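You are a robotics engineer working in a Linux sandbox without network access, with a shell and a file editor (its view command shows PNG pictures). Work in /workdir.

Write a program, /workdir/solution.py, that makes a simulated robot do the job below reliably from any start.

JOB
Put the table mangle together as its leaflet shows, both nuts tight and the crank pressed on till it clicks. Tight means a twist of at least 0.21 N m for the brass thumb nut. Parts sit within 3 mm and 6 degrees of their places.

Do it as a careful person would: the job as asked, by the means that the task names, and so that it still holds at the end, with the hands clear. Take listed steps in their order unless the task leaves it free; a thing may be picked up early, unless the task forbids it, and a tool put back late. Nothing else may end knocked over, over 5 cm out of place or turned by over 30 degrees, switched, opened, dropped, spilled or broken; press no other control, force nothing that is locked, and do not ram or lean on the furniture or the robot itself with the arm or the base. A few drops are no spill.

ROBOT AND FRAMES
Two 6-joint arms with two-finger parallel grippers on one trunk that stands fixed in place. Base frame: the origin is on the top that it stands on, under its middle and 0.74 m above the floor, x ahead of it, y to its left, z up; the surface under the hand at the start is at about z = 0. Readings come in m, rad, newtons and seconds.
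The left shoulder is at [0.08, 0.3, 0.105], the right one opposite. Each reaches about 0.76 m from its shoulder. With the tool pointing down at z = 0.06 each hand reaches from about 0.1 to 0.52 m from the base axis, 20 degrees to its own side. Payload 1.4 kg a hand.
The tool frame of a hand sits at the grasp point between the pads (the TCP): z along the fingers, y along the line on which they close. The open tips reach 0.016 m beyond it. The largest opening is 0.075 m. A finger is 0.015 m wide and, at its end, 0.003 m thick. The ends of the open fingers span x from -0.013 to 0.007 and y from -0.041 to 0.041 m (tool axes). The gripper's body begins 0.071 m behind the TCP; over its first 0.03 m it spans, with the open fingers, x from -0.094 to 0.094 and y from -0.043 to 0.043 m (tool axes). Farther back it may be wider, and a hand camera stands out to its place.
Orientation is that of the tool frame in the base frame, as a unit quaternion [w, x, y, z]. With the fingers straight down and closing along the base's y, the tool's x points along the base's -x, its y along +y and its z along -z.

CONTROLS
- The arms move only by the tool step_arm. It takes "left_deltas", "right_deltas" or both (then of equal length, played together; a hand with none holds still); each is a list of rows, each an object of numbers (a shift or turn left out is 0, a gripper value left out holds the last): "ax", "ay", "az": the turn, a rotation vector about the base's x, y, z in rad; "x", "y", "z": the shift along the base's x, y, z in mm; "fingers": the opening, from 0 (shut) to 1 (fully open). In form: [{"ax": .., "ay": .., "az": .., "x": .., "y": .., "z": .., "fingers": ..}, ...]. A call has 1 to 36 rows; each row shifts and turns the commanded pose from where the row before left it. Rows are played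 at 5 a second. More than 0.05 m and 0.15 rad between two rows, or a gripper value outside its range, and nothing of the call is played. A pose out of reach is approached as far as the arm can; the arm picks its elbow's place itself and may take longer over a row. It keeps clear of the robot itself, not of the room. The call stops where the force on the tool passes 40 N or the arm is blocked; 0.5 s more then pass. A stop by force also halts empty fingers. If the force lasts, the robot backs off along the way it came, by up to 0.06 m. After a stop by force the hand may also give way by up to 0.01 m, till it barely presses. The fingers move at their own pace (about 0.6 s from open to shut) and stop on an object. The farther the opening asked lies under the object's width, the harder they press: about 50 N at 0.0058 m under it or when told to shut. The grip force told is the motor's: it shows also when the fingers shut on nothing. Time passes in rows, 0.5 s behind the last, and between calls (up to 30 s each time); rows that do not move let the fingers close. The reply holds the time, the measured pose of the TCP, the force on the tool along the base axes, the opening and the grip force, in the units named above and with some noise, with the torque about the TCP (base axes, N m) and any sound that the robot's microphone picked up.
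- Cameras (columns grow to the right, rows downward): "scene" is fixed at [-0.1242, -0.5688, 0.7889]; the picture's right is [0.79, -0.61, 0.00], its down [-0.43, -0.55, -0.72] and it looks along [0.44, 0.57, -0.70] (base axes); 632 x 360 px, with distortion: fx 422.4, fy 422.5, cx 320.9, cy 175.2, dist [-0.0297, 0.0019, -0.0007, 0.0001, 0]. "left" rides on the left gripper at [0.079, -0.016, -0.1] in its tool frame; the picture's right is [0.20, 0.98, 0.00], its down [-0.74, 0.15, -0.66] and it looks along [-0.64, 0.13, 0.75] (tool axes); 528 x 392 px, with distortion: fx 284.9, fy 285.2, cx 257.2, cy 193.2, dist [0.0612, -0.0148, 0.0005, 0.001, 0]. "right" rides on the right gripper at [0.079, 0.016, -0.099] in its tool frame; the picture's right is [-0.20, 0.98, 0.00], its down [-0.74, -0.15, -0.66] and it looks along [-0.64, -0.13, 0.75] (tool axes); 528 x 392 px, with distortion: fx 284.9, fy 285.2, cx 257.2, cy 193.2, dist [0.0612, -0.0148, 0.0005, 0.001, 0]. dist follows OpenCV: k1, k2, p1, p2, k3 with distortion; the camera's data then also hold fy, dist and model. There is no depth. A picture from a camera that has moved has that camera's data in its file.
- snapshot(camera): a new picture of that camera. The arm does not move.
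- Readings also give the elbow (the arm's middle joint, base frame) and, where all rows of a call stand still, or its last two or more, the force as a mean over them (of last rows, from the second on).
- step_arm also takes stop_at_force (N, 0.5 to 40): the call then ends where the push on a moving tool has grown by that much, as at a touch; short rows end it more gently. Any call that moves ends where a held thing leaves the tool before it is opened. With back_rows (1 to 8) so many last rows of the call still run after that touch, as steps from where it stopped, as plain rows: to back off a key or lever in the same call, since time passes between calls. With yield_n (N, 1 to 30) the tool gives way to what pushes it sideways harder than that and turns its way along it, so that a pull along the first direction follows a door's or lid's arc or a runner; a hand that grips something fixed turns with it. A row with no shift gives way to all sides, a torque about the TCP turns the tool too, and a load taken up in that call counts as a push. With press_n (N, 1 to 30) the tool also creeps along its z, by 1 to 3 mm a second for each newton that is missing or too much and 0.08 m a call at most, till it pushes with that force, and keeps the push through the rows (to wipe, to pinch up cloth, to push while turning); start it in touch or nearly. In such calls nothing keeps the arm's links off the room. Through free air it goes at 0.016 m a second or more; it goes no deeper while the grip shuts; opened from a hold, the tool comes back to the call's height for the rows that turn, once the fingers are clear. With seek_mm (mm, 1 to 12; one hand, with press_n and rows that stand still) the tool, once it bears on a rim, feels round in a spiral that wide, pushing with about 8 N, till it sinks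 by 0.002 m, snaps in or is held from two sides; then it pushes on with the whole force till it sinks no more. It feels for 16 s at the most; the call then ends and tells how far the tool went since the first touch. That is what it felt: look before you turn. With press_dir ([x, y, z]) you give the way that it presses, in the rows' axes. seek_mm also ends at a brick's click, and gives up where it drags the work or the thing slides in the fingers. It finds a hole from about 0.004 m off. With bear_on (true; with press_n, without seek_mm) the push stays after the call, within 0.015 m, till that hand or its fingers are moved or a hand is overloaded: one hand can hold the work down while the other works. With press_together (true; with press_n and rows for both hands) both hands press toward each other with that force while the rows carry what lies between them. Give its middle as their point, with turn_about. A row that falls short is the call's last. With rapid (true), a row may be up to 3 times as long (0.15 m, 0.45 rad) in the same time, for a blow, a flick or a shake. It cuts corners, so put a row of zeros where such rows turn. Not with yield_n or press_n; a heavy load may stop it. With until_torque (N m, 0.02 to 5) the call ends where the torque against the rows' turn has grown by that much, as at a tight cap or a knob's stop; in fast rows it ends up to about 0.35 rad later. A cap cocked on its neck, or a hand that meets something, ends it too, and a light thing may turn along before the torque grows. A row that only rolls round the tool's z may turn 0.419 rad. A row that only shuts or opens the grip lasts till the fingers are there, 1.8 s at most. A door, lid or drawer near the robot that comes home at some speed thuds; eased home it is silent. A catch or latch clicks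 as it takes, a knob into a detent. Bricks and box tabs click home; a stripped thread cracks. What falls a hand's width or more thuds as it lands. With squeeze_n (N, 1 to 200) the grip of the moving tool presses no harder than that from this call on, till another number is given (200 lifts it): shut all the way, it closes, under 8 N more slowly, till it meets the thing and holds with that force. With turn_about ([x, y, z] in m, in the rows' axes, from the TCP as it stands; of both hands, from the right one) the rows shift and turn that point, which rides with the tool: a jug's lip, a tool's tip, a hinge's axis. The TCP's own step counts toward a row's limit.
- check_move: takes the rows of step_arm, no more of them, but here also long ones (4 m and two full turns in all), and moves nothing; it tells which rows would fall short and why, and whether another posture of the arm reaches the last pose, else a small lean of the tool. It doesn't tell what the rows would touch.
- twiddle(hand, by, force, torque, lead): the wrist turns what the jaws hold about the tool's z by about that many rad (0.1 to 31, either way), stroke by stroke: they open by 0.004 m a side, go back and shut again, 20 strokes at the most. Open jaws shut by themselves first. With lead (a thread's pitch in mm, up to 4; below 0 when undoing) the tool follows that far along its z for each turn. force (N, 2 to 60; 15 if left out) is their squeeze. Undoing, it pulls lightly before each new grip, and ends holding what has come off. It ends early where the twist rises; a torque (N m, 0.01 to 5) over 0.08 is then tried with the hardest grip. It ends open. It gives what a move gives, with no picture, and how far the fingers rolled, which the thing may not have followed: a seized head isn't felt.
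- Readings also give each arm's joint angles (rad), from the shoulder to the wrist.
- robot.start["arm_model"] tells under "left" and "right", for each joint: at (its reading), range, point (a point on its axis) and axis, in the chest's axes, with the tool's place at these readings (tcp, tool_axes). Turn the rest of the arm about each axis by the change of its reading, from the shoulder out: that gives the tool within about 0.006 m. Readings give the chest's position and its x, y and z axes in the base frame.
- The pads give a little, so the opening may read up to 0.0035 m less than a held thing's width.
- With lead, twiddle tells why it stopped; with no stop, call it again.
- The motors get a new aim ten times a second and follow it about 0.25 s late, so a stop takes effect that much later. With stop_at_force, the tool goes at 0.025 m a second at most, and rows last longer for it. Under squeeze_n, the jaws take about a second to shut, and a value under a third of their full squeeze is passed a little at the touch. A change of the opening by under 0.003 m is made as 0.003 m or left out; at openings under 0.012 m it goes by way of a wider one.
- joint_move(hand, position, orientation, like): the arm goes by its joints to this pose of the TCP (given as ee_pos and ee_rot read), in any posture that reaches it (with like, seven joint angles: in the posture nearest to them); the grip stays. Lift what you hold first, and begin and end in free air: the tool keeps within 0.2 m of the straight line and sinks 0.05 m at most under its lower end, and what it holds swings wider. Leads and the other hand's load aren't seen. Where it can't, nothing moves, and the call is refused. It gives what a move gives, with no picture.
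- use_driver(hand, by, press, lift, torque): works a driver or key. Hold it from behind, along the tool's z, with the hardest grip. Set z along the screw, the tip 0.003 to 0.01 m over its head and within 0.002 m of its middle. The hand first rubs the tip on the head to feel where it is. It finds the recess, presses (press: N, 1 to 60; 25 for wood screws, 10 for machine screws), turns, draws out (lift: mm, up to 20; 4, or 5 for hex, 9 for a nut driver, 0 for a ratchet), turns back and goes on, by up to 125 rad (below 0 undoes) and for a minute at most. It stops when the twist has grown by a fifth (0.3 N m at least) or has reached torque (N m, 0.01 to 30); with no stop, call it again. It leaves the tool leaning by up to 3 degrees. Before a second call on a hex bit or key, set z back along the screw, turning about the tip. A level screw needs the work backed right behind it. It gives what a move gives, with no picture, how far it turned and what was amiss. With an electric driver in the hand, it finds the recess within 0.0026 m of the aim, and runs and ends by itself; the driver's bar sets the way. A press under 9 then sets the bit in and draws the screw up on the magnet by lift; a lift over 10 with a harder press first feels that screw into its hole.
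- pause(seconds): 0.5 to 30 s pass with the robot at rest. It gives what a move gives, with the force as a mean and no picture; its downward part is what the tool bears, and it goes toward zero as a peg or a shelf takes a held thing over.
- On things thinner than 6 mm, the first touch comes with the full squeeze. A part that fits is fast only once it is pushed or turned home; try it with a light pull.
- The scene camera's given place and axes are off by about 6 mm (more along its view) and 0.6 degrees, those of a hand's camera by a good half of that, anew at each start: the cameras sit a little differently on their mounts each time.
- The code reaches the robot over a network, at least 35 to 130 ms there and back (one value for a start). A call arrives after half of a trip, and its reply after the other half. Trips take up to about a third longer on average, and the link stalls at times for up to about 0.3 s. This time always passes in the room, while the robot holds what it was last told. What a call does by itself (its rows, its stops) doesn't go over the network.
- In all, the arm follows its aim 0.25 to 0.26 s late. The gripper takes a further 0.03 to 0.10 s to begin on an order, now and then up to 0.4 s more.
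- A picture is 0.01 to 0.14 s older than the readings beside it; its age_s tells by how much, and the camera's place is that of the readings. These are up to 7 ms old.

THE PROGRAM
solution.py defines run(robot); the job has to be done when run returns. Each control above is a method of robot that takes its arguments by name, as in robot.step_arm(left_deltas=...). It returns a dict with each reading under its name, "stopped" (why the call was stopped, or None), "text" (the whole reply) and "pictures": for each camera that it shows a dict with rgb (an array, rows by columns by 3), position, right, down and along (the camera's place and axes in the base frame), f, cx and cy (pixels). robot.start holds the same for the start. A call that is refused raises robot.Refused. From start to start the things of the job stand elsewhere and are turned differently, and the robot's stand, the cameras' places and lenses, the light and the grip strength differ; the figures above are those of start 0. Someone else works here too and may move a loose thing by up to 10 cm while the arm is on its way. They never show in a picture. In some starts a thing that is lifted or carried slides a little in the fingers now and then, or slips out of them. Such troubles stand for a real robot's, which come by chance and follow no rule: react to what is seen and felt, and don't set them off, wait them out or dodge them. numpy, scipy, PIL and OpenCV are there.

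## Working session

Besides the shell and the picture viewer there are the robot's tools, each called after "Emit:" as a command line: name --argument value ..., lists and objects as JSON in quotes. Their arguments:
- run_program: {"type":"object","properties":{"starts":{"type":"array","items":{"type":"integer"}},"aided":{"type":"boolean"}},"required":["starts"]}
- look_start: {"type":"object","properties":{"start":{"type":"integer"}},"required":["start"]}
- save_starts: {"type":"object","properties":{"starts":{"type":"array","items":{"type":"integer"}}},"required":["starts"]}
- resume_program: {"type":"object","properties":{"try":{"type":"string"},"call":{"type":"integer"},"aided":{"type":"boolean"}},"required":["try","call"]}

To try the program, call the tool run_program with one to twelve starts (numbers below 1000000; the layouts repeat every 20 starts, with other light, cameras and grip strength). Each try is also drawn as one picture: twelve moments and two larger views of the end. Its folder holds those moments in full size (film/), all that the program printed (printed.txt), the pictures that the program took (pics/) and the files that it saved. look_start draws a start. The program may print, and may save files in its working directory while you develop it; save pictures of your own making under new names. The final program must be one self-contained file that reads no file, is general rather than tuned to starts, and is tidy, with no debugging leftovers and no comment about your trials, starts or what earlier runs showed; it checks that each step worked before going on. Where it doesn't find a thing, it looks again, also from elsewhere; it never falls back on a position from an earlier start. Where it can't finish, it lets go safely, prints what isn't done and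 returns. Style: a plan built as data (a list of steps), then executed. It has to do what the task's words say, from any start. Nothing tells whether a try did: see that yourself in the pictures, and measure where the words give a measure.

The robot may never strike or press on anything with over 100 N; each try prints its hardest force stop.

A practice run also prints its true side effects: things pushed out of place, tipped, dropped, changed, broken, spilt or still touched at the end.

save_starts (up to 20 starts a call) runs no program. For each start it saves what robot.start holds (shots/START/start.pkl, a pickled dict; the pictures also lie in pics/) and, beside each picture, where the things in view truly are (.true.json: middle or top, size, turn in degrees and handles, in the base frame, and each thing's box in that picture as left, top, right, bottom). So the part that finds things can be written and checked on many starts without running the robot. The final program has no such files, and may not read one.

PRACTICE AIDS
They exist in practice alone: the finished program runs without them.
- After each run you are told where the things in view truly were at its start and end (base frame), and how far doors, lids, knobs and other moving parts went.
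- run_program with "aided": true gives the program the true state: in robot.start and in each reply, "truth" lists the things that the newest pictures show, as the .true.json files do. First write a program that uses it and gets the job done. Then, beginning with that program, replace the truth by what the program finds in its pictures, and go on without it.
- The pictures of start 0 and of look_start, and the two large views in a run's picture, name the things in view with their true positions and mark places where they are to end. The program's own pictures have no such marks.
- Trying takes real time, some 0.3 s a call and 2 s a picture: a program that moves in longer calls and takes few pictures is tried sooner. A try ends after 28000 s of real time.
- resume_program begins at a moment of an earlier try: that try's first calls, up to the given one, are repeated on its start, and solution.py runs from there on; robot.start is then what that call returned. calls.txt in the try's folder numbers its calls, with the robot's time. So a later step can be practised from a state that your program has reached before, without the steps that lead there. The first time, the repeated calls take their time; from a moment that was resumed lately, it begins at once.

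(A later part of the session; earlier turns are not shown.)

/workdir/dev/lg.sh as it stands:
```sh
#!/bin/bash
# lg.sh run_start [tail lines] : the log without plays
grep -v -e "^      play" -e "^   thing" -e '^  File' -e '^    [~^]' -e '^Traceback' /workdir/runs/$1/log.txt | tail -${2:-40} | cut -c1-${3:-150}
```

Emit:
resume_program --try "015_start0" --call 117

```text
start 0: the program ran to its end; ended at 300 s after 67 calls; force stops 0; side effects: none; picture: runs/016_start0/film.png
truly, at the start (base frame, m): mangle frame middle [0.441, 0.012, 0.091], turned -87.0 degrees; bronze bearing middle [0.236, -0.321, 0.016], turned -101.0 degrees; pressure block middle [0.295, -0.297, 0.023], turned -82.0 degrees; coil spring middle [0.349, -0.29, 0.017], turned -82.0 degrees; bronze bearing middle [0.223, -0.271, 0.016], turned 109.0 degrees; pressure block middle [0.305, -0.368, 0.023], turned -82.0 degrees; coil spring middle [0.358, -0.361, 0.017], turned -82.0 degrees; wooden roller middle [0.212, -0.027, 0.032], turned 7.0 degrees; rubber roller middle [0.289, -0.029, 0.032], turned 7.0 degrees; feed board middle [0.326, 0.315, 0.015], turned -2.0 degrees; feed board middle [0.323, 0.235, 0.015], turned -2.0 degrees; top beam middle [0.33, 0.407, 0.02], turned -2.0 degrees; brass thumb nut middle [0.4, -0.283, 0.012], turned -82.0 degrees; brass thumb nut middle [0.41, -0.354, 0.012], turned -82.0 degrees; mangle crank middle [0.473, -0.309, 0.015], turned 7.0 degrees; small parts tray middle [0.364, -0.324, 0.006], turned -82.0 degrees
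truly, at the end (base frame, m): mangle frame middle [0.441, 0.012, 0.091], turned -87.0 degrees; bronze bearing middle [0.236, -0.321, 0.016], turned -101.0 degrees; pressure block middle [0.295, -0.297, 0.023], turned -82.0 degrees; coil spring middle [0.349, -0.29, 0.017], turned -82.0 degrees; bronze bearing middle [0.223, -0.271, 0.016], turned 109.0 degrees; pressure block middle [0.305, -0.368, 0.023], turned -82.0 degrees; coil spring middle [0.358, -0.361, 0.017], turned -82.0 degrees; wooden roller middle [0.212, -0.027, 0.032], turned 7.0 degrees; rubber roller middle [0.289, -0.029, 0.032], turned 7.0 degrees; feed board middle [0.326, 0.315, 0.015], turned -2.0 degrees; feed board middle [0.323, 0.235, 0.015], turned -2.0 degrees; top beam middle [0.44, 0.013, 0.171], turned -87.0 degrees; brass thumb nut middle [0.471, -0.111, 0.178], turned 171.0 degrees; brass thumb nut middle [0.41, -0.354, 0.012], turned -82.0 degrees; mangle crank middle [0.473, -0.309, 0.015], turned 7.0 degrees; roller rest middle [0.251, -0.023, 0.018], turned -83.0 degrees
FAILED
```

```bash
cd /workdir; dev/lg.sh 016_start0 200 | grep -v -e ' frame sup' -e '^   arm' | cut -c1-170
```

```text
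  #118 t190 down 3 right off [0. 0. 3.] [ 0.  -0.1 -0. ] F [1.9 1.2 2.7] gap 27.2 W 0.24
  REL d nut [  21.7 -124.1  172.5] [ 0.2 -0.1 15. ]
  #119 t192 down 6 right off [-0.   0.   5.8] [ 0.2 -0.5 -0. ] F [2.4 0.7 2.7] gap 27.2 W 0.24
  REL d nut [  21.8 -124.   172.3] [ 0.3 -0.6 15. ]
  #120 t193 down 9 right off [-0.1  0.2  8.1] [ 0.4 -1.  -0.3] F [ 0.8 -0.1  5.3] gap 27.2 W 0.24
  REL d nut [  21.9 -123.8  171.7] [ 0.3 -1.1 14.7]
    #124 r nut sup 0.76 n 121 fit [ 0.1  0.1 -0.7] [0.8 3.5 0. ] d 151
    #125 l nut sup 0.60 n 133 fit [ 0.  -0.5 -0.2] [ 0.5  1.1 -0. ] d 277
  REL rel nut [  21.9 -123.8  171.9] [ 0.4 -1.  14.5]
CHECKPOINT stroke call 127 t 204
    #128 r nut sup 0.58 n 116 fit [ 0.4  0.3 -0.1] [-0.9  0.8  0. ] d 129
  REL k0 nut [  22.  -123.8  171.7] [ 0.4 -1.  14.5]
   #133 t212 SAYS ['right hand out of reach, approached as far as the arm can: row 8 (row 8: the arm would meet the other arm; short by 0.001 m and 0.
  #133 t212 turned gap 26.7 twist [0.12 0.09] right off [-1.9 -0.4  1.8] [ 0.  -0.2 20.1] F [-2.6 -3.1 -0.3] gap 26.7 W 0.00
   open twist 0.02
   #135 t218 SAYS ['right hand out of reach, approached as far as the arm can: row 18 (row 18: joint 4 at its end (1 is at the shoulder); short by 0.0
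    #136 r nut sup 0.63 n 116 fit [ 0.1 -0.1 -0.5] [-2.1  1.2  0. ] d 132
  REL k1 nut [  22.1 -123.8  171.6] [ 0.3 -1.  14.5]
   #142 t228 SAYS ['right hand out of reach, approached as far as the arm can: row 9 (row 9: the arm would meet the other arm; short by 0.001 m and 0.
  #142 t228 turned gap 26.9 twist [0.13 0.09] right off [-3.7 -0.2  3.6] [ 1.1 -1.1 18.2] F [-0.8 -0.6  1. ] gap 26.7 W 0.00
   open twist 0.02
   #144 t234 SAYS ['right hand out of reach, approached as far as the arm can: row 19 (row 19: joint 4 at its end (1 is at the shoulder); short by 0.0
    #145 r nut sup 0.64 n 113 fit [-0.4 -1.2 -0.9] [-2.   1.6  0. ] d 135
  REL k2 nut [  22.1 -123.9  171.3] [ 0.3 -1.  14.5]
   #151 t243 SAYS ['right hand out of reach, approached as far as the arm can: row 9 (row 9: the arm would meet the other arm; short by 0.002 m and 0.
  #151 t243 turned gap 26.7 twist [0.08 0.07] right off [-5.4  0.3  5.5] [ 2.4 -2.4 16.8] F [-2.1 -1.2 -0.6] gap 26.9 W 0.00
   open twist 0.04
   #153 t249 SAYS ['right hand out of reach, approached as far as the arm can: row 19 (row 19: joint 4 at its end (1 is at the shoulder); short by 0.0
    #154 r nut sup 0.68 n 119 fit [ 0.2  0.3 -0.8] [-0.6  1.   0. ] d 136
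  REL k3 nut [  22.1 -123.9  171.1] [ 0.2 -0.9 14.5]
   #160 t259 SAYS ['right hand out of reach, approached as far as the arm can: row 9 (row 9: the arm would meet the other arm; short by 0.002 m and 0.
  #160 t259 turned gap 26.6 twist [0.11 0.07] right off [-7.   1.3  7.9] [ 3.1 -3.4 16.1] F [-2.2 -2.1  0.3] gap 26.7 W 0.00
   open twist 0.08
   #162 t265 SAYS ['right hand out of reach, approached as far as the arm can: row 19 (row 19: joint 4 at its end (1 is at the shoulder); short by 0.0
    #163 r nut sup 0.69 n 78 fit [-0.2 -1.  -1. ] [ 0.1  0.8 -0. ] d 136
  REL k4 nut [  22.2 -123.9  171. ] [ 0.2 -0.9 14.5]
   #164 t266 SAYS ['right hand out of reach, approached as far as the arm can: row 1 (row 1: joint 4 at its end (1 is at the shoulder); short by 0.007
   #165 t266 SAYS ['right hand out of reach, approached as far as the arm can: row 1 (row 1: joint 4 at its end (1 is at the shoulder); short by 0.007
   #166 t267 SAYS ['right hand out of reach, approached as far as the arm can: row 1 (row 1: joint 4 at its end (1 is at the shoulder); short by 0.006
   #169 t275 SAYS ['right hand out of reach, approached as far as the arm can: row 9 (row 9: the arm would meet the other arm; short by 0.002 m and 0.
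  #169 t275 turned gap 0.0 twist [0.04 0.1 ] right off [-12.1   5.3  18.4] [ 5.5 -6.3 12.1] F [-1.3 -2.8 -1.8] gap 0.0 W 0.00
   open twist 0.09
   #171 t281 SAYS ['right hand out of reach, approached as far as the arm can: row 19 (row 19: joint 4 at its end (1 is at the shoulder); short by 0.0
    #172 r nut sup 0.76 n 113 fit [-1.1 -2.4 -0.5] [-1.3  1.3 -0. ] d 141
  REL k5 nut [  22.2 -124.   170.9] [ 0.2 -0.9 14.5]
   #173 t282 SAYS ['right hand out of reach, approached as far as the arm can: row 1 (row 1: joint 4 at its end (1 is at the shoulder); short by 0.009
   #174 t283 SAYS ['right hand out of reach, approached as far as the arm can: row 1 (row 1: joint 4 at its end (1 is at the shoulder); short by 0.017
   #175 t283 SAYS ['right hand out of reach, approached as far as the arm can: row 1 (row 1: joint 4 at its end (1 is at the shoulder); short by 0.019
   #178 t292 SAYS ['right hand out of reach, approached as far as the arm can: row 10 (row 10: the arm would meet the other arm; short by 0.004 m and 
  #178 t292 turned gap 0.0 twist [0.03 0.11] right off [-33.9   9.2  37.3] [ 5.6 -7.3  6.7] F [-1.  -1.3 -0.7] gap 0.0 W 0.00
   open twist 0.10
   #180 t298 SAYS ['right hand out of reach, approached as far as the arm can: row 20 (row 20: joint 4 at its end (1 is at the shoulder); short by 0.0
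    #181 r nut sup 0.56 n 122 fit [-1.  -2.  -0.9] [-1.  1. -0.] d 149
  REL k6 nut [  22.2 -124.1  170.8] [ 0.2 -0.9 14.5]
   #182 t299 SAYS ['right hand out of reach, approached as far as the arm can: row 1 (row 1: joint 4 at its end (1 is at the shoulder); short by 0.03 
   #183 t300 SAYS ['right hand out of reach, approached as far as the arm can: row 1 (row 1: joint 4 at its end (1 is at the shoulder); short by 0.035
    try: main(j)
         ~~~~^^^
    j.look(arm,nut);j.save_rel('k%d'%k,nut);j.settle(arm,tool(s.start,0),.8,3)
                                            ~~~~~~~~^^^^^^^^^^^^^^^^^^^^^^^^^^
    self.straight(arm, tool)
    self.play(arm, arm.solve(np.array([blend(start, tool, (k + 1) / count) for k in range(count)])), **options)
    super().play(arm,path,*a,**k);q=np.atleast_2d(path)[-1];T=link_poses(arm.parent.local,q)[-1]
    stopped = self.call("step_arm", **{arm.name + "_deltas": rows[first:first + 36]}, **options)["stopped"]
              ~~~~~~~~~^^^^^^^^^^^^^^^^^^^^^^^^^^^^^^^^^^^^^^^^^^^^^^^^^^^^^^^^^^^^^^^^^^^^^^^^^
    reply = getattr(self.robot, control)(**arguments)
    r=getattr(s.robot,name)(**kw);s.n+=1;s.clock=r.get('clock',s.clock);s.last=r
           ~~~~~~~~~~~~^^
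Refused: row 1 steps farther than a row can; nothing moved
```

```bash
cd /workdir && wc -l src/*.py dev/*.py && cat dev/mk.sh
```

```text
   292 src/10_geometry.py
    85 src/20_models.py
   226 src/30_vision.py
    39 src/35_table.py
   116 src/40_arm.py
   218 src/50_belief.py
   140 src/60_planning.py
   211 src/65_grasping.py
   186 src/70_robot.py
   219 src/80_handling.py
    33 src/85_fastening.py
    32 dev/ba0.py
    15 dev/bench.py
    12 dev/e1.py
    27 dev/e2.py
    35 dev/e3.py
    32 dev/e4.py
    36 dev/e5.py
    16 dev/f2.py
    17 dev/f3.py
    19 dev/f4.py
    19 dev/f5.py
    16 dev/f6.py
    10 dev/fake.py
    18 dev/feas.py
    17 dev/fing.py
    14 dev/fr.py
    22 dev/frfit.py
     9 dev/g1.py
    60 dev/harness.py
    41 dev/kc.py
    53 dev/kc2.py
    19 dev/kin0.py
     9 dev/lay.py
    20 dev/lib.py
    15 dev/lm.py
    17 dev/m.py
    73 dev/models.py
    19 dev/mont.py
    13 dev/ov0.py
    31 dev/parts.py
    16 dev/sf.py
    13 dev/stf.py
     4 dev/sub.py
    21 dev/tri.py
    14 dev/truth.py
    61 dev/vl.py
    15 dev/x1.py
    13 dev/x2.py
    14 dev/x3.py
    11 dev/x4.py
    23 dev/x5.py
   113 dev/xlib.py
  2819 total
#!/bin/bash
# mk.sh experiment.py : build solution.py from the modules + harness + experiment
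cd /workdir; cat src/[0-8]*.py dev/harness.py "$@" > solution.py; python3 -m py_compile solution.py
```

```bash
cd /workdir && cat src/0*.py src/10_geometry.py src/20_models.py
```

```text
import math
from collections import namedtuple
from functools import cached_property, lru_cache

import cv2
import numpy as np
from scipy.spatial import ConvexHull, cKDTree
from scipy.spatial.distance import cdist
from scipy.spatial.transform import Rotation

# ----------------------------------------------------------------------------
# Poses (4 x 4 matrices; lengths in mm, angles in rad)
# ----------------------------------------------------------------------------

DEG = math.pi / 180
X, Y, Z = np.eye(3)


def unit(v):
    v = np.asarray(v, float)
    return v / np.maximum(np.linalg.norm(v, axis=-1, keepdims=True), 1e-12)


def shift(x=0.0, y=0.0, z=0.0):
    pose = np.eye(4)
    pose[:3, 3] = x, y, z
    return pose


def turn(axis, angle=1.0):
    pose = np.eye(4)
    pose[:3, :3] = cv2.Rodrigues(np.asarray(axis, float) * angle)[0]
    return pose


def motion(v):
    """The pose of a shift v[:3] and a rotation vector v[3:]."""
    pose = turn(v[3:6])
    pose[:3, 3] = v[:3]
    return pose


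def as_motion(pose):
    return np.r_[pose[:3, 3], Rotation.from_matrix(pose[:3, :3]).as_rotvec()]


def inverse(pose):
    back = np.eye(4)
    back[:3, :3] = pose[:3, :3].T
    back[:3, 3] = -pose[:3, :3].T @ pose[:3, 3]
    return back


def apply(pose, points):
    """Points carried by a pose, or by each pose of a stack."""
    if pose.ndim > 2:
        return np.asarray(points, float) @ pose[..., :3, :3].swapaxes(-1, -2) + pose[..., None, :3, 3]
    return np.asarray(points, float) @ pose[:3, :3].T + pose[:3, 3]


def apart(a, b):
    """Distance and angle between two poses."""
    cosine = ((a[:3, :3] * b[:3, :3]).sum() - 1) / 2
    return np.linalg.norm(a[:3, 3] - b[:3, 3]), math.acos(min(1.0, max(-1.0, cosine)))


def blend(a, b, part):
    step = as_motion(inverse(a) @ b)
    return a @ motion(step * part)


def heading(pose):
    return math.atan2(pose[1, 0], pose[0, 0])


def wrap(angle, period=2 * math.pi):
    return (angle + period / 2) % period - period / 2


def spread(low, high, spacing):
    """Evenly spaced values from low to high, no farther apart than spacing."""
    return np.linspace(low, high, int(math.ceil(abs(high - low) / spacing)) + 1)


def thinned(points, spacing):
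    return points[np.unique(np.round(points / spacing), axis=0, return_index=True)[1]]


def across(axis):
    """Two unit vectors at right angles to an axis and to each other."""
    u = unit(np.cross(axis, X if abs(axis[0]) < 0.8 else Y))
    return u, np.cross(axis, u)


# ----------------------------------------------------------------------------
# Solids made of convex pieces
# ----------------------------------------------------------------------------

SKIN = 0.12


class Hull:
    """A convex polyhedron; a blended one has no edges that show."""

    def __init__(self, corners, colour, blended=False):
        self.corners, self.colour, self.blended = np.array(corners, float), colour, blended
        planes = []
        for plane in ConvexHull(self.corners).equations:
            if not any(np.abs(plane - known).max() < 1e-4 for known in planes):
                planes.append(plane)
        self.planes = np.array(planes)

    def moved(self, pose):
        return Hull(apply(pose, self.corners), self.colour, self.blended)

    def distance(self, points):
        return (points @ self.planes[:, :3].T + self.planes[:, 3]).max(-1)

    def entry(self, eye, rays):
        """Where each ray enters the piece (inf: nowhere)."""
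        rate = rays @ self.planes[:, :3].T
        height = self.planes[:, :3] @ eye + self.planes[:, 3] + SKIN
        reach = -height / np.where(np.abs(rate) < 1e-9, 1e-9, rate)
        near = np.where(rate < 0, reach, -np.inf).max(1)
        far = np.where(rate >= 0, reach, np.inf).min(1)
        return np.where((near < far) & (near > 0), near, np.inf)

    def creases(self, spacing):
        """Points on the edges and the edges' directions."""
        on = np.abs(self.corners @ self.planes[:, :3].T + self.planes[:, 3]) < 1e-3
        points, tangents = [], []
        for i, j in zip(*np.triu_indices(len(self.corners), 1)):
            side = self.corners[j] - self.corners[i]
            if (on[i] & on[j]).sum() >= 2 and np.linalg.norm(side) > 1.5:
                count = max(1, int(np.linalg.norm(side) / spacing))
                points.append(self.corners[i] + np.outer((np.arange(count) + 0.5) / count, side))
                tangents.append(np.tile(unit(side), (count, 1)))
        return np.vstack(points), np.vstack(tangents)

    def surface(self, spacing):
        points = [self.creases(spacing)[0], self.corners]
        for plane in self.planes:
            face = self.corners[np.abs(self.corners @ plane[:3] + plane[3]) < 1e-3]
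            axes = np.array(across(plane[:3]))
            spans = [spread(side.min(), side.max(), spacing) for side in axes @ face.T]
            grid = np.stack(np.meshgrid(*spans), -1).reshape(-1, 2) @ axes - plane[3] * plane[:3]
            points.append(grid[self.distance(grid) < 0.01])
        return np.vstack(points)


class Rod:
    """A round bar from a to b; a blended one has no rims that show."""

    def __init__(self, a, b, radius, colour, blended=False):
        self.a, self.b = np.array(a, float), np.array(b, float)
        self.radius, self.colour, self.blended = radius, colour, blended
        self.length = np.linalg.norm(self.b - self.a)
        self.axis = (self.b - self.a) / self.length
        u, v = across(self.axis)
        self.corners = np.array([end + radius * (i * u + j * v) for end in (self.a, self.b)
                                 for i in (-1, 1) for j in (-1, 1)])

    def moved(self, pose):
        return Rod(apply(pose, self.a), apply(pose, self.b), self.radius, self.colour, self.blended)

    def distance(self, points):
        along = (points - self.a) @ self.axis
        radial = np.linalg.norm(points - self.a - along[..., None] * self.axis, axis=-1)
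        return np.maximum(radial - self.radius, np.abs(along - self.length / 2) - self.length / 2)

    def entry(self, eye, rays):
        start, rate = (eye - self.a) @ self.axis, rays @ self.axis
        offset, flat = eye - self.a - start * self.axis, rays - np.outer(rate, self.axis)
        a, b = (flat * flat).sum(1) + 1e-12, flat @ offset
        square = b * b - a * (offset @ offset - (self.radius - SKIN) ** 2)
        root = np.sqrt(np.maximum(square, 0))
        rate = np.where(np.abs(rate) < 1e-9, 1e-9, rate)
        ends = (SKIN - start) / rate, (self.length - SKIN - start) / rate
        near = np.maximum((-b - root) / a, np.minimum(*ends))
        far = np.minimum((-b + root) / a, np.maximum(*ends))
        return np.where((square > 0) & (near < far) & (near > 0), near, np.inf)

    def creases(self, spacing):
        rims = [circle(end, self.axis, self.radius, spacing) for end in (self.a, self.b)]
        return np.vstack([rim[0] for rim in rims]), np.vstack([rim[1] for rim in rims])

    def surface(self, spacing):
        rings = [(self.a + self.axis * along, self.radius) for along in spread(0, self.length, spacing)]
        rings += [(end, radius) for end in (self.a, self.b) for radius in np.arange(0.1, self.radius, spacing)]
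        return np.vstack([circle(centre, self.axis, radius, spacing)[0] for centre, radius in rings])

    def outline(self, eye, spacing):
        """Points on the two lines where the bar turns away from the eye."""
        offset = eye - self.a - ((eye - self.a) @ self.axis) * self.axis
        cosine = self.radius / max(np.linalg.norm(offset), 1e-6)
        if cosine > 0.9:
            return np.zeros((0, 3))
        toward, side = unit(offset), np.cross(self.axis, unit(offset))
        count = max(2, int(self.length / spacing))
        line = self.a + np.outer((np.arange(count) + 0.5) / count, self.b - self.a)
        sine = math.sqrt(1 - cosine ** 2)
        return np.vstack([line + self.radius * (cosine * toward + s * sine * side) for s in (-1, 1)])


def circle(centre, axis, radius, spacing):
    u, v = across(axis)
    angles = np.linspace(0, 2 * math.pi, max(14, int(2 * math.pi * radius / spacing)), endpoint=False)
    cos, sin = np.cos(angles)[:, None], np.sin(angles)[:, None]
    return centre + radius * (cos * u + sin * v), cos * v - sin * u


def box(xs, ys, zs, colour, blended=False):
    return Hull([(x, y, z) for x in xs for y in ys for z in zs], colour, blended)


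def prism(profile, ys, colour):
    """A profile in x and z, drawn out along y."""
    return Hull([(x, y, z) for x, z in profile for y in ys], colour)


def bore(centre, axis, radius):
    """The mouth of a hole, as a dark disc that lies in the face."""
    centre, axis = np.array(centre, float), np.array(axis, float)
    return Rod(centre - 0.5 * axis, centre + 0.05 * axis, radius, "hole")


class Solid:
    """A rigid thing: its pieces, and points on the edges that can show in a picture."""

    def __init__(self, pieces, spacing):
        self.pieces, self.spacing = pieces, spacing
        self.colours = np.array([piece.colour for piece in pieces] + [""])
        self.blended = np.array([piece.blended for piece in pieces])
        self.corners = np.vstack([piece.corners for piece in pieces])
        self.middles = np.array([piece.corners.mean(0) for piece in pieces])
        self.radii = np.array([np.linalg.norm(piece.corners - middle, axis=1).max()
                               for piece, middle in zip(pieces, self.middles)])
        found = [self._open_creases(index) for index in range(len(pieces))]
        self.points, self.tangents, self.owners = (np.concatenate(part) for part in zip(*found))

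    def _open_creases(self, index):
        """A piece's edges without those that are buried or lie in a flat face."""
        piece = self.pieces[index]
        points, tangents = piece.creases(self.spacing)
        if piece.blended:
            keep = np.zeros(len(points), bool)
        elif piece.colour == "hole":
            keep = (points - piece.a) @ piece.axis > piece.length / 2
        else:
            u = unit(np.cross(tangents, (0.31, 0.57, 0.76)))
            v = np.cross(tangents, u)
            ring = np.stack([points + 0.3 * (math.cos(a) * u + math.sin(a) * v)
                             for a in np.linspace(0.1, 0.1 + 2 * math.pi, 24, endpoint=False)], 1)
            filled = (self.distance(ring) < 0.02).mean(1)
            keep = (filled < 0.8) & (np.abs(filled - 0.5) > 0.14)
        return points[keep], tangents[keep], np.full(keep.sum(), index)

    @cached_property
    def surface(self):
        return thinned(np.vstack([piece.surface(2.5) for piece in self.pieces]), 1.8)

    @cached_property
    def marks(self):
        """A few points, far apart, that stand for the whole."""
        marks = [self.points[0]]
        for _ in range(23):
            marks.append(self.points[cdist(self.points, marks).min(1).argmax()])
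        return np.array(marks)

    def distance(self, points):
        return np.min([piece.distance(points) for piece in self.pieces], 0)

    def cast(self, eye, rays):
        """For unit rays: how far to the first piece, and which it is (-1: none)."""
        depth, which = np.full(len(rays), np.inf), np.full(len(rays), -1)
        offsets = self.middles - eye
        passing = (offsets ** 2).sum(1) - (rays @ offsets.T) ** 2 < self.radii ** 2
        for index in np.flatnonzero(passing.any(0)):
            rows = np.flatnonzero(passing[:, index])
            entry = self.pieces[index].entry(eye, rays[rows])
            nearer = entry < depth[rows]
            depth[rows[nearer]], which[rows[nearer]] = entry[nearer], index
        return depth, which

    def edges(self, eye):
        """Points, directions and pieces of all edges and outlines, seen or hidden."""
        found = [(self.points, self.tangents, self.owners)]
        for index, piece in enumerate(self.pieces):
            if isinstance(piece, Rod) and piece.length > 2:
                line = piece.outline(eye, self.spacing)
                found.append((line, np.tile(piece.axis, (len(line), 1)), np.full(len(line), index)))
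        return (np.concatenate(part) for part in zip(*found))


# ----------------------------------------------------------------------------
# The mangle. The frame's origin is under its middle, y runs along the rollers
# to the left, x from the front board to the rear one.
# ----------------------------------------------------------------------------

POST_Y, POST_TOP, STUD_X, STUD_TOP, PILLAR_TOP = 124.0, 122.6, 22.5, 182.0, 156.0
PIN_X, PIN_Y, SHELF_TOP, PIN_TOP = 48.0, 75.0, 66.6, 79.5
BASE_TOP = 14.0
BOTH = (-1, 1)


def frame_solid():
    top, bead = BASE_TOP, 6.5
    a, b = 77.7 - bead, 145.1 - bead
    pieces = [box((-a, a), (-b, b), (0, top), "green", True)]
    for s in BOTH:
        pieces += [Rod((s * a, -b, 8.9), (s * a, b, 8.9), bead, "green", True),
                   Rod((-a, s * b, 8.9), (a, s * b, 8.9), bead, "green", True),
                   box((-14.5, 14.5), (s * 112.3, s * 135.6), (top, 49), "green"),
                   Rod((-s * STUD_X, s * POST_Y, PILLAR_TOP), (-s * STUD_X, s * POST_Y, STUD_TOP), 2.7, "steel")]
        for t in BOTH:
            pillar, pin = np.array([t * STUD_X, s * POST_Y, 0]), np.array([t * PIN_X, s * PIN_Y, 0])
            pieces += [box((t * 14.5, t * 30.5), (s * 112.3, s * 135.6), (top, POST_TOP), "green"),
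                       box((t * 6.7, t * 14.5), (s * 112.3, s * 115.4), (49, POST_TOP), "green"),
                       box((t * 6.7, t * 14.5), (s * 132.5, s * 135.6), (49, POST_TOP), "green"),
                       prism([(t * 30.5, top), (t * 56, top), (t * 30.5, 47)], (s * 112.3, s * 135.6), "green"),
                       Rod(pillar + POST_TOP * Z, pillar + PILLAR_TOP * Z, 6.1, "steel"),
                       box((t * 32.1, t * 71.7), (s * 66.25, s * 83.75), (62.5, SHELF_TOP), "green"),
                       Rod(pin + SHELF_TOP * Z, pin + (PIN_TOP - 2) * Z, 3.7, "steel", True),
                       Rod(pin + (PIN_TOP - 2) * Z, pin + PIN_TOP * Z, 2.9, "steel"),
                       Rod(pin + top * Z, pin + 62.5 * Z, 6.85, "green", True)]
    return Solid(pieces, 3.5)


def notched(plain, open_side, colour):
    """A slide block from its plain face to the face with the shaft's notch."""
    deep = math.copysign(6.3, open_side - plain)
    floor, knee = open_side - deep, open_side - 0.62 * deep
    pieces = [box((-13.5, 13.5), (-7.5, 7.5), (plain, floor), colour)]
    for t in BOTH:
        pieces += [prism([(t * 13.5, floor), (t * 13.5, knee), (t * 4.7, knee), (t * 1.6, floor)], (-7.5, 7.5), colour),
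                   prism([(t * 13.5, knee), (t * 13.5, open_side), (t * 6.3, open_side), (t * 4.7, knee)],
                         (-7.5, 7.5), colour)]
    return pieces


def roller_solid(colour, right_end, stub=()):
    return Solid([Rod(-110 * Y, 110 * Y, 22, colour), Rod(110 * Y, 140 * Y, 5.6, "steel"),
                  Rod(-110 * Y, -right_end * Y, 5.6, "steel"), *stub], 3)


def beam_solid():
    rib = Hull([(x, s * y, z) for x in (-6.8, 6.8) for s in BOTH for y, z in ((84, 10), (45, 32))], "green")
    holes = [bore((-s * STUD_X, s * POST_Y, 10), Z, 3.5) for s in BOTH]
    return Solid([box((-30, 30), (-138, 138), (0, 10), "green"), rib, *holes], 3)


def board_solid():
    holes = [bore((-4, s * PIN_Y, 8), Z, 4.5) for s in BOTH]
    return Solid([box((-25, 25), (-100, 100), (0, 8), "wood"), box((13.5, 25), (-60, 60), (8, 22), "wood"), *holes], 2.5)


def crank_solid():
    """The origin is the mouth of the bore, which opens toward y; the arm points along x."""
    handle = [Rod((62, -start, 0), (62, -end, 0), radius, "handle")
              for start, end, radius in ((24, 40, 7.4), (40, 66, 9.6), (66, 76, 8.2))]
    return Solid([Rod(0 * Y, -24 * Y, 11, "green"), box((0, 68), (-16, -24), (-5.6, 5.6), "green"),
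                  bore(0 * Y, Y, 4.6), *handle], 1.8)


def rest_solid():
    rails = [box((-58, 58), (s * 116, s * 128), (6, 26), "wood") for s in BOTH]
    lugs = [box((x - 4, x + 4), (s * 116, s * 128), (26, 36), "wood") for s in BOTH for x in (-49, -27, 27, 49)]
    return Solid([box((-62.5, 62.5), (-165, 165), (0, 6), "wood"), *rails, *lugs], 4)


FRAME, REST, BEAM, BOARD, CRANK = frame_solid(), rest_solid(), beam_solid(), board_solid(), crank_solid()
BEARING = Solid(notched(0, 24, "bronze"), 1.3)
BLOCK = Solid(notched(26.5, 0, "white") + [Rod(26.5 * Z, 35.8 * Z, 4.5, "white", True), Rod(35.8 * Z, 38 * Z, 3.1, "white")], 1.3)
SPRING = Solid([Rod(0 * Z, 26 * Z, 8.15, "red"), bore(26 * Z, Z, 5.4)], 1.3)
NUT = Solid([Rod(6 * Z, 16 * Z, 14, "brass"), Rod(0 * Z, 6 * Z, 7, "brass"), bore(16 * Z, Z, 3)], 1.5)
WOOD_ROLLER = roller_solid("wood", 140)
RUBBER_ROLLER = roller_solid("blue", 146, [Rod(-146 * Y, -162 * Y, 4, "steel")])cat: 'src/0*.py': No such file or directory
```

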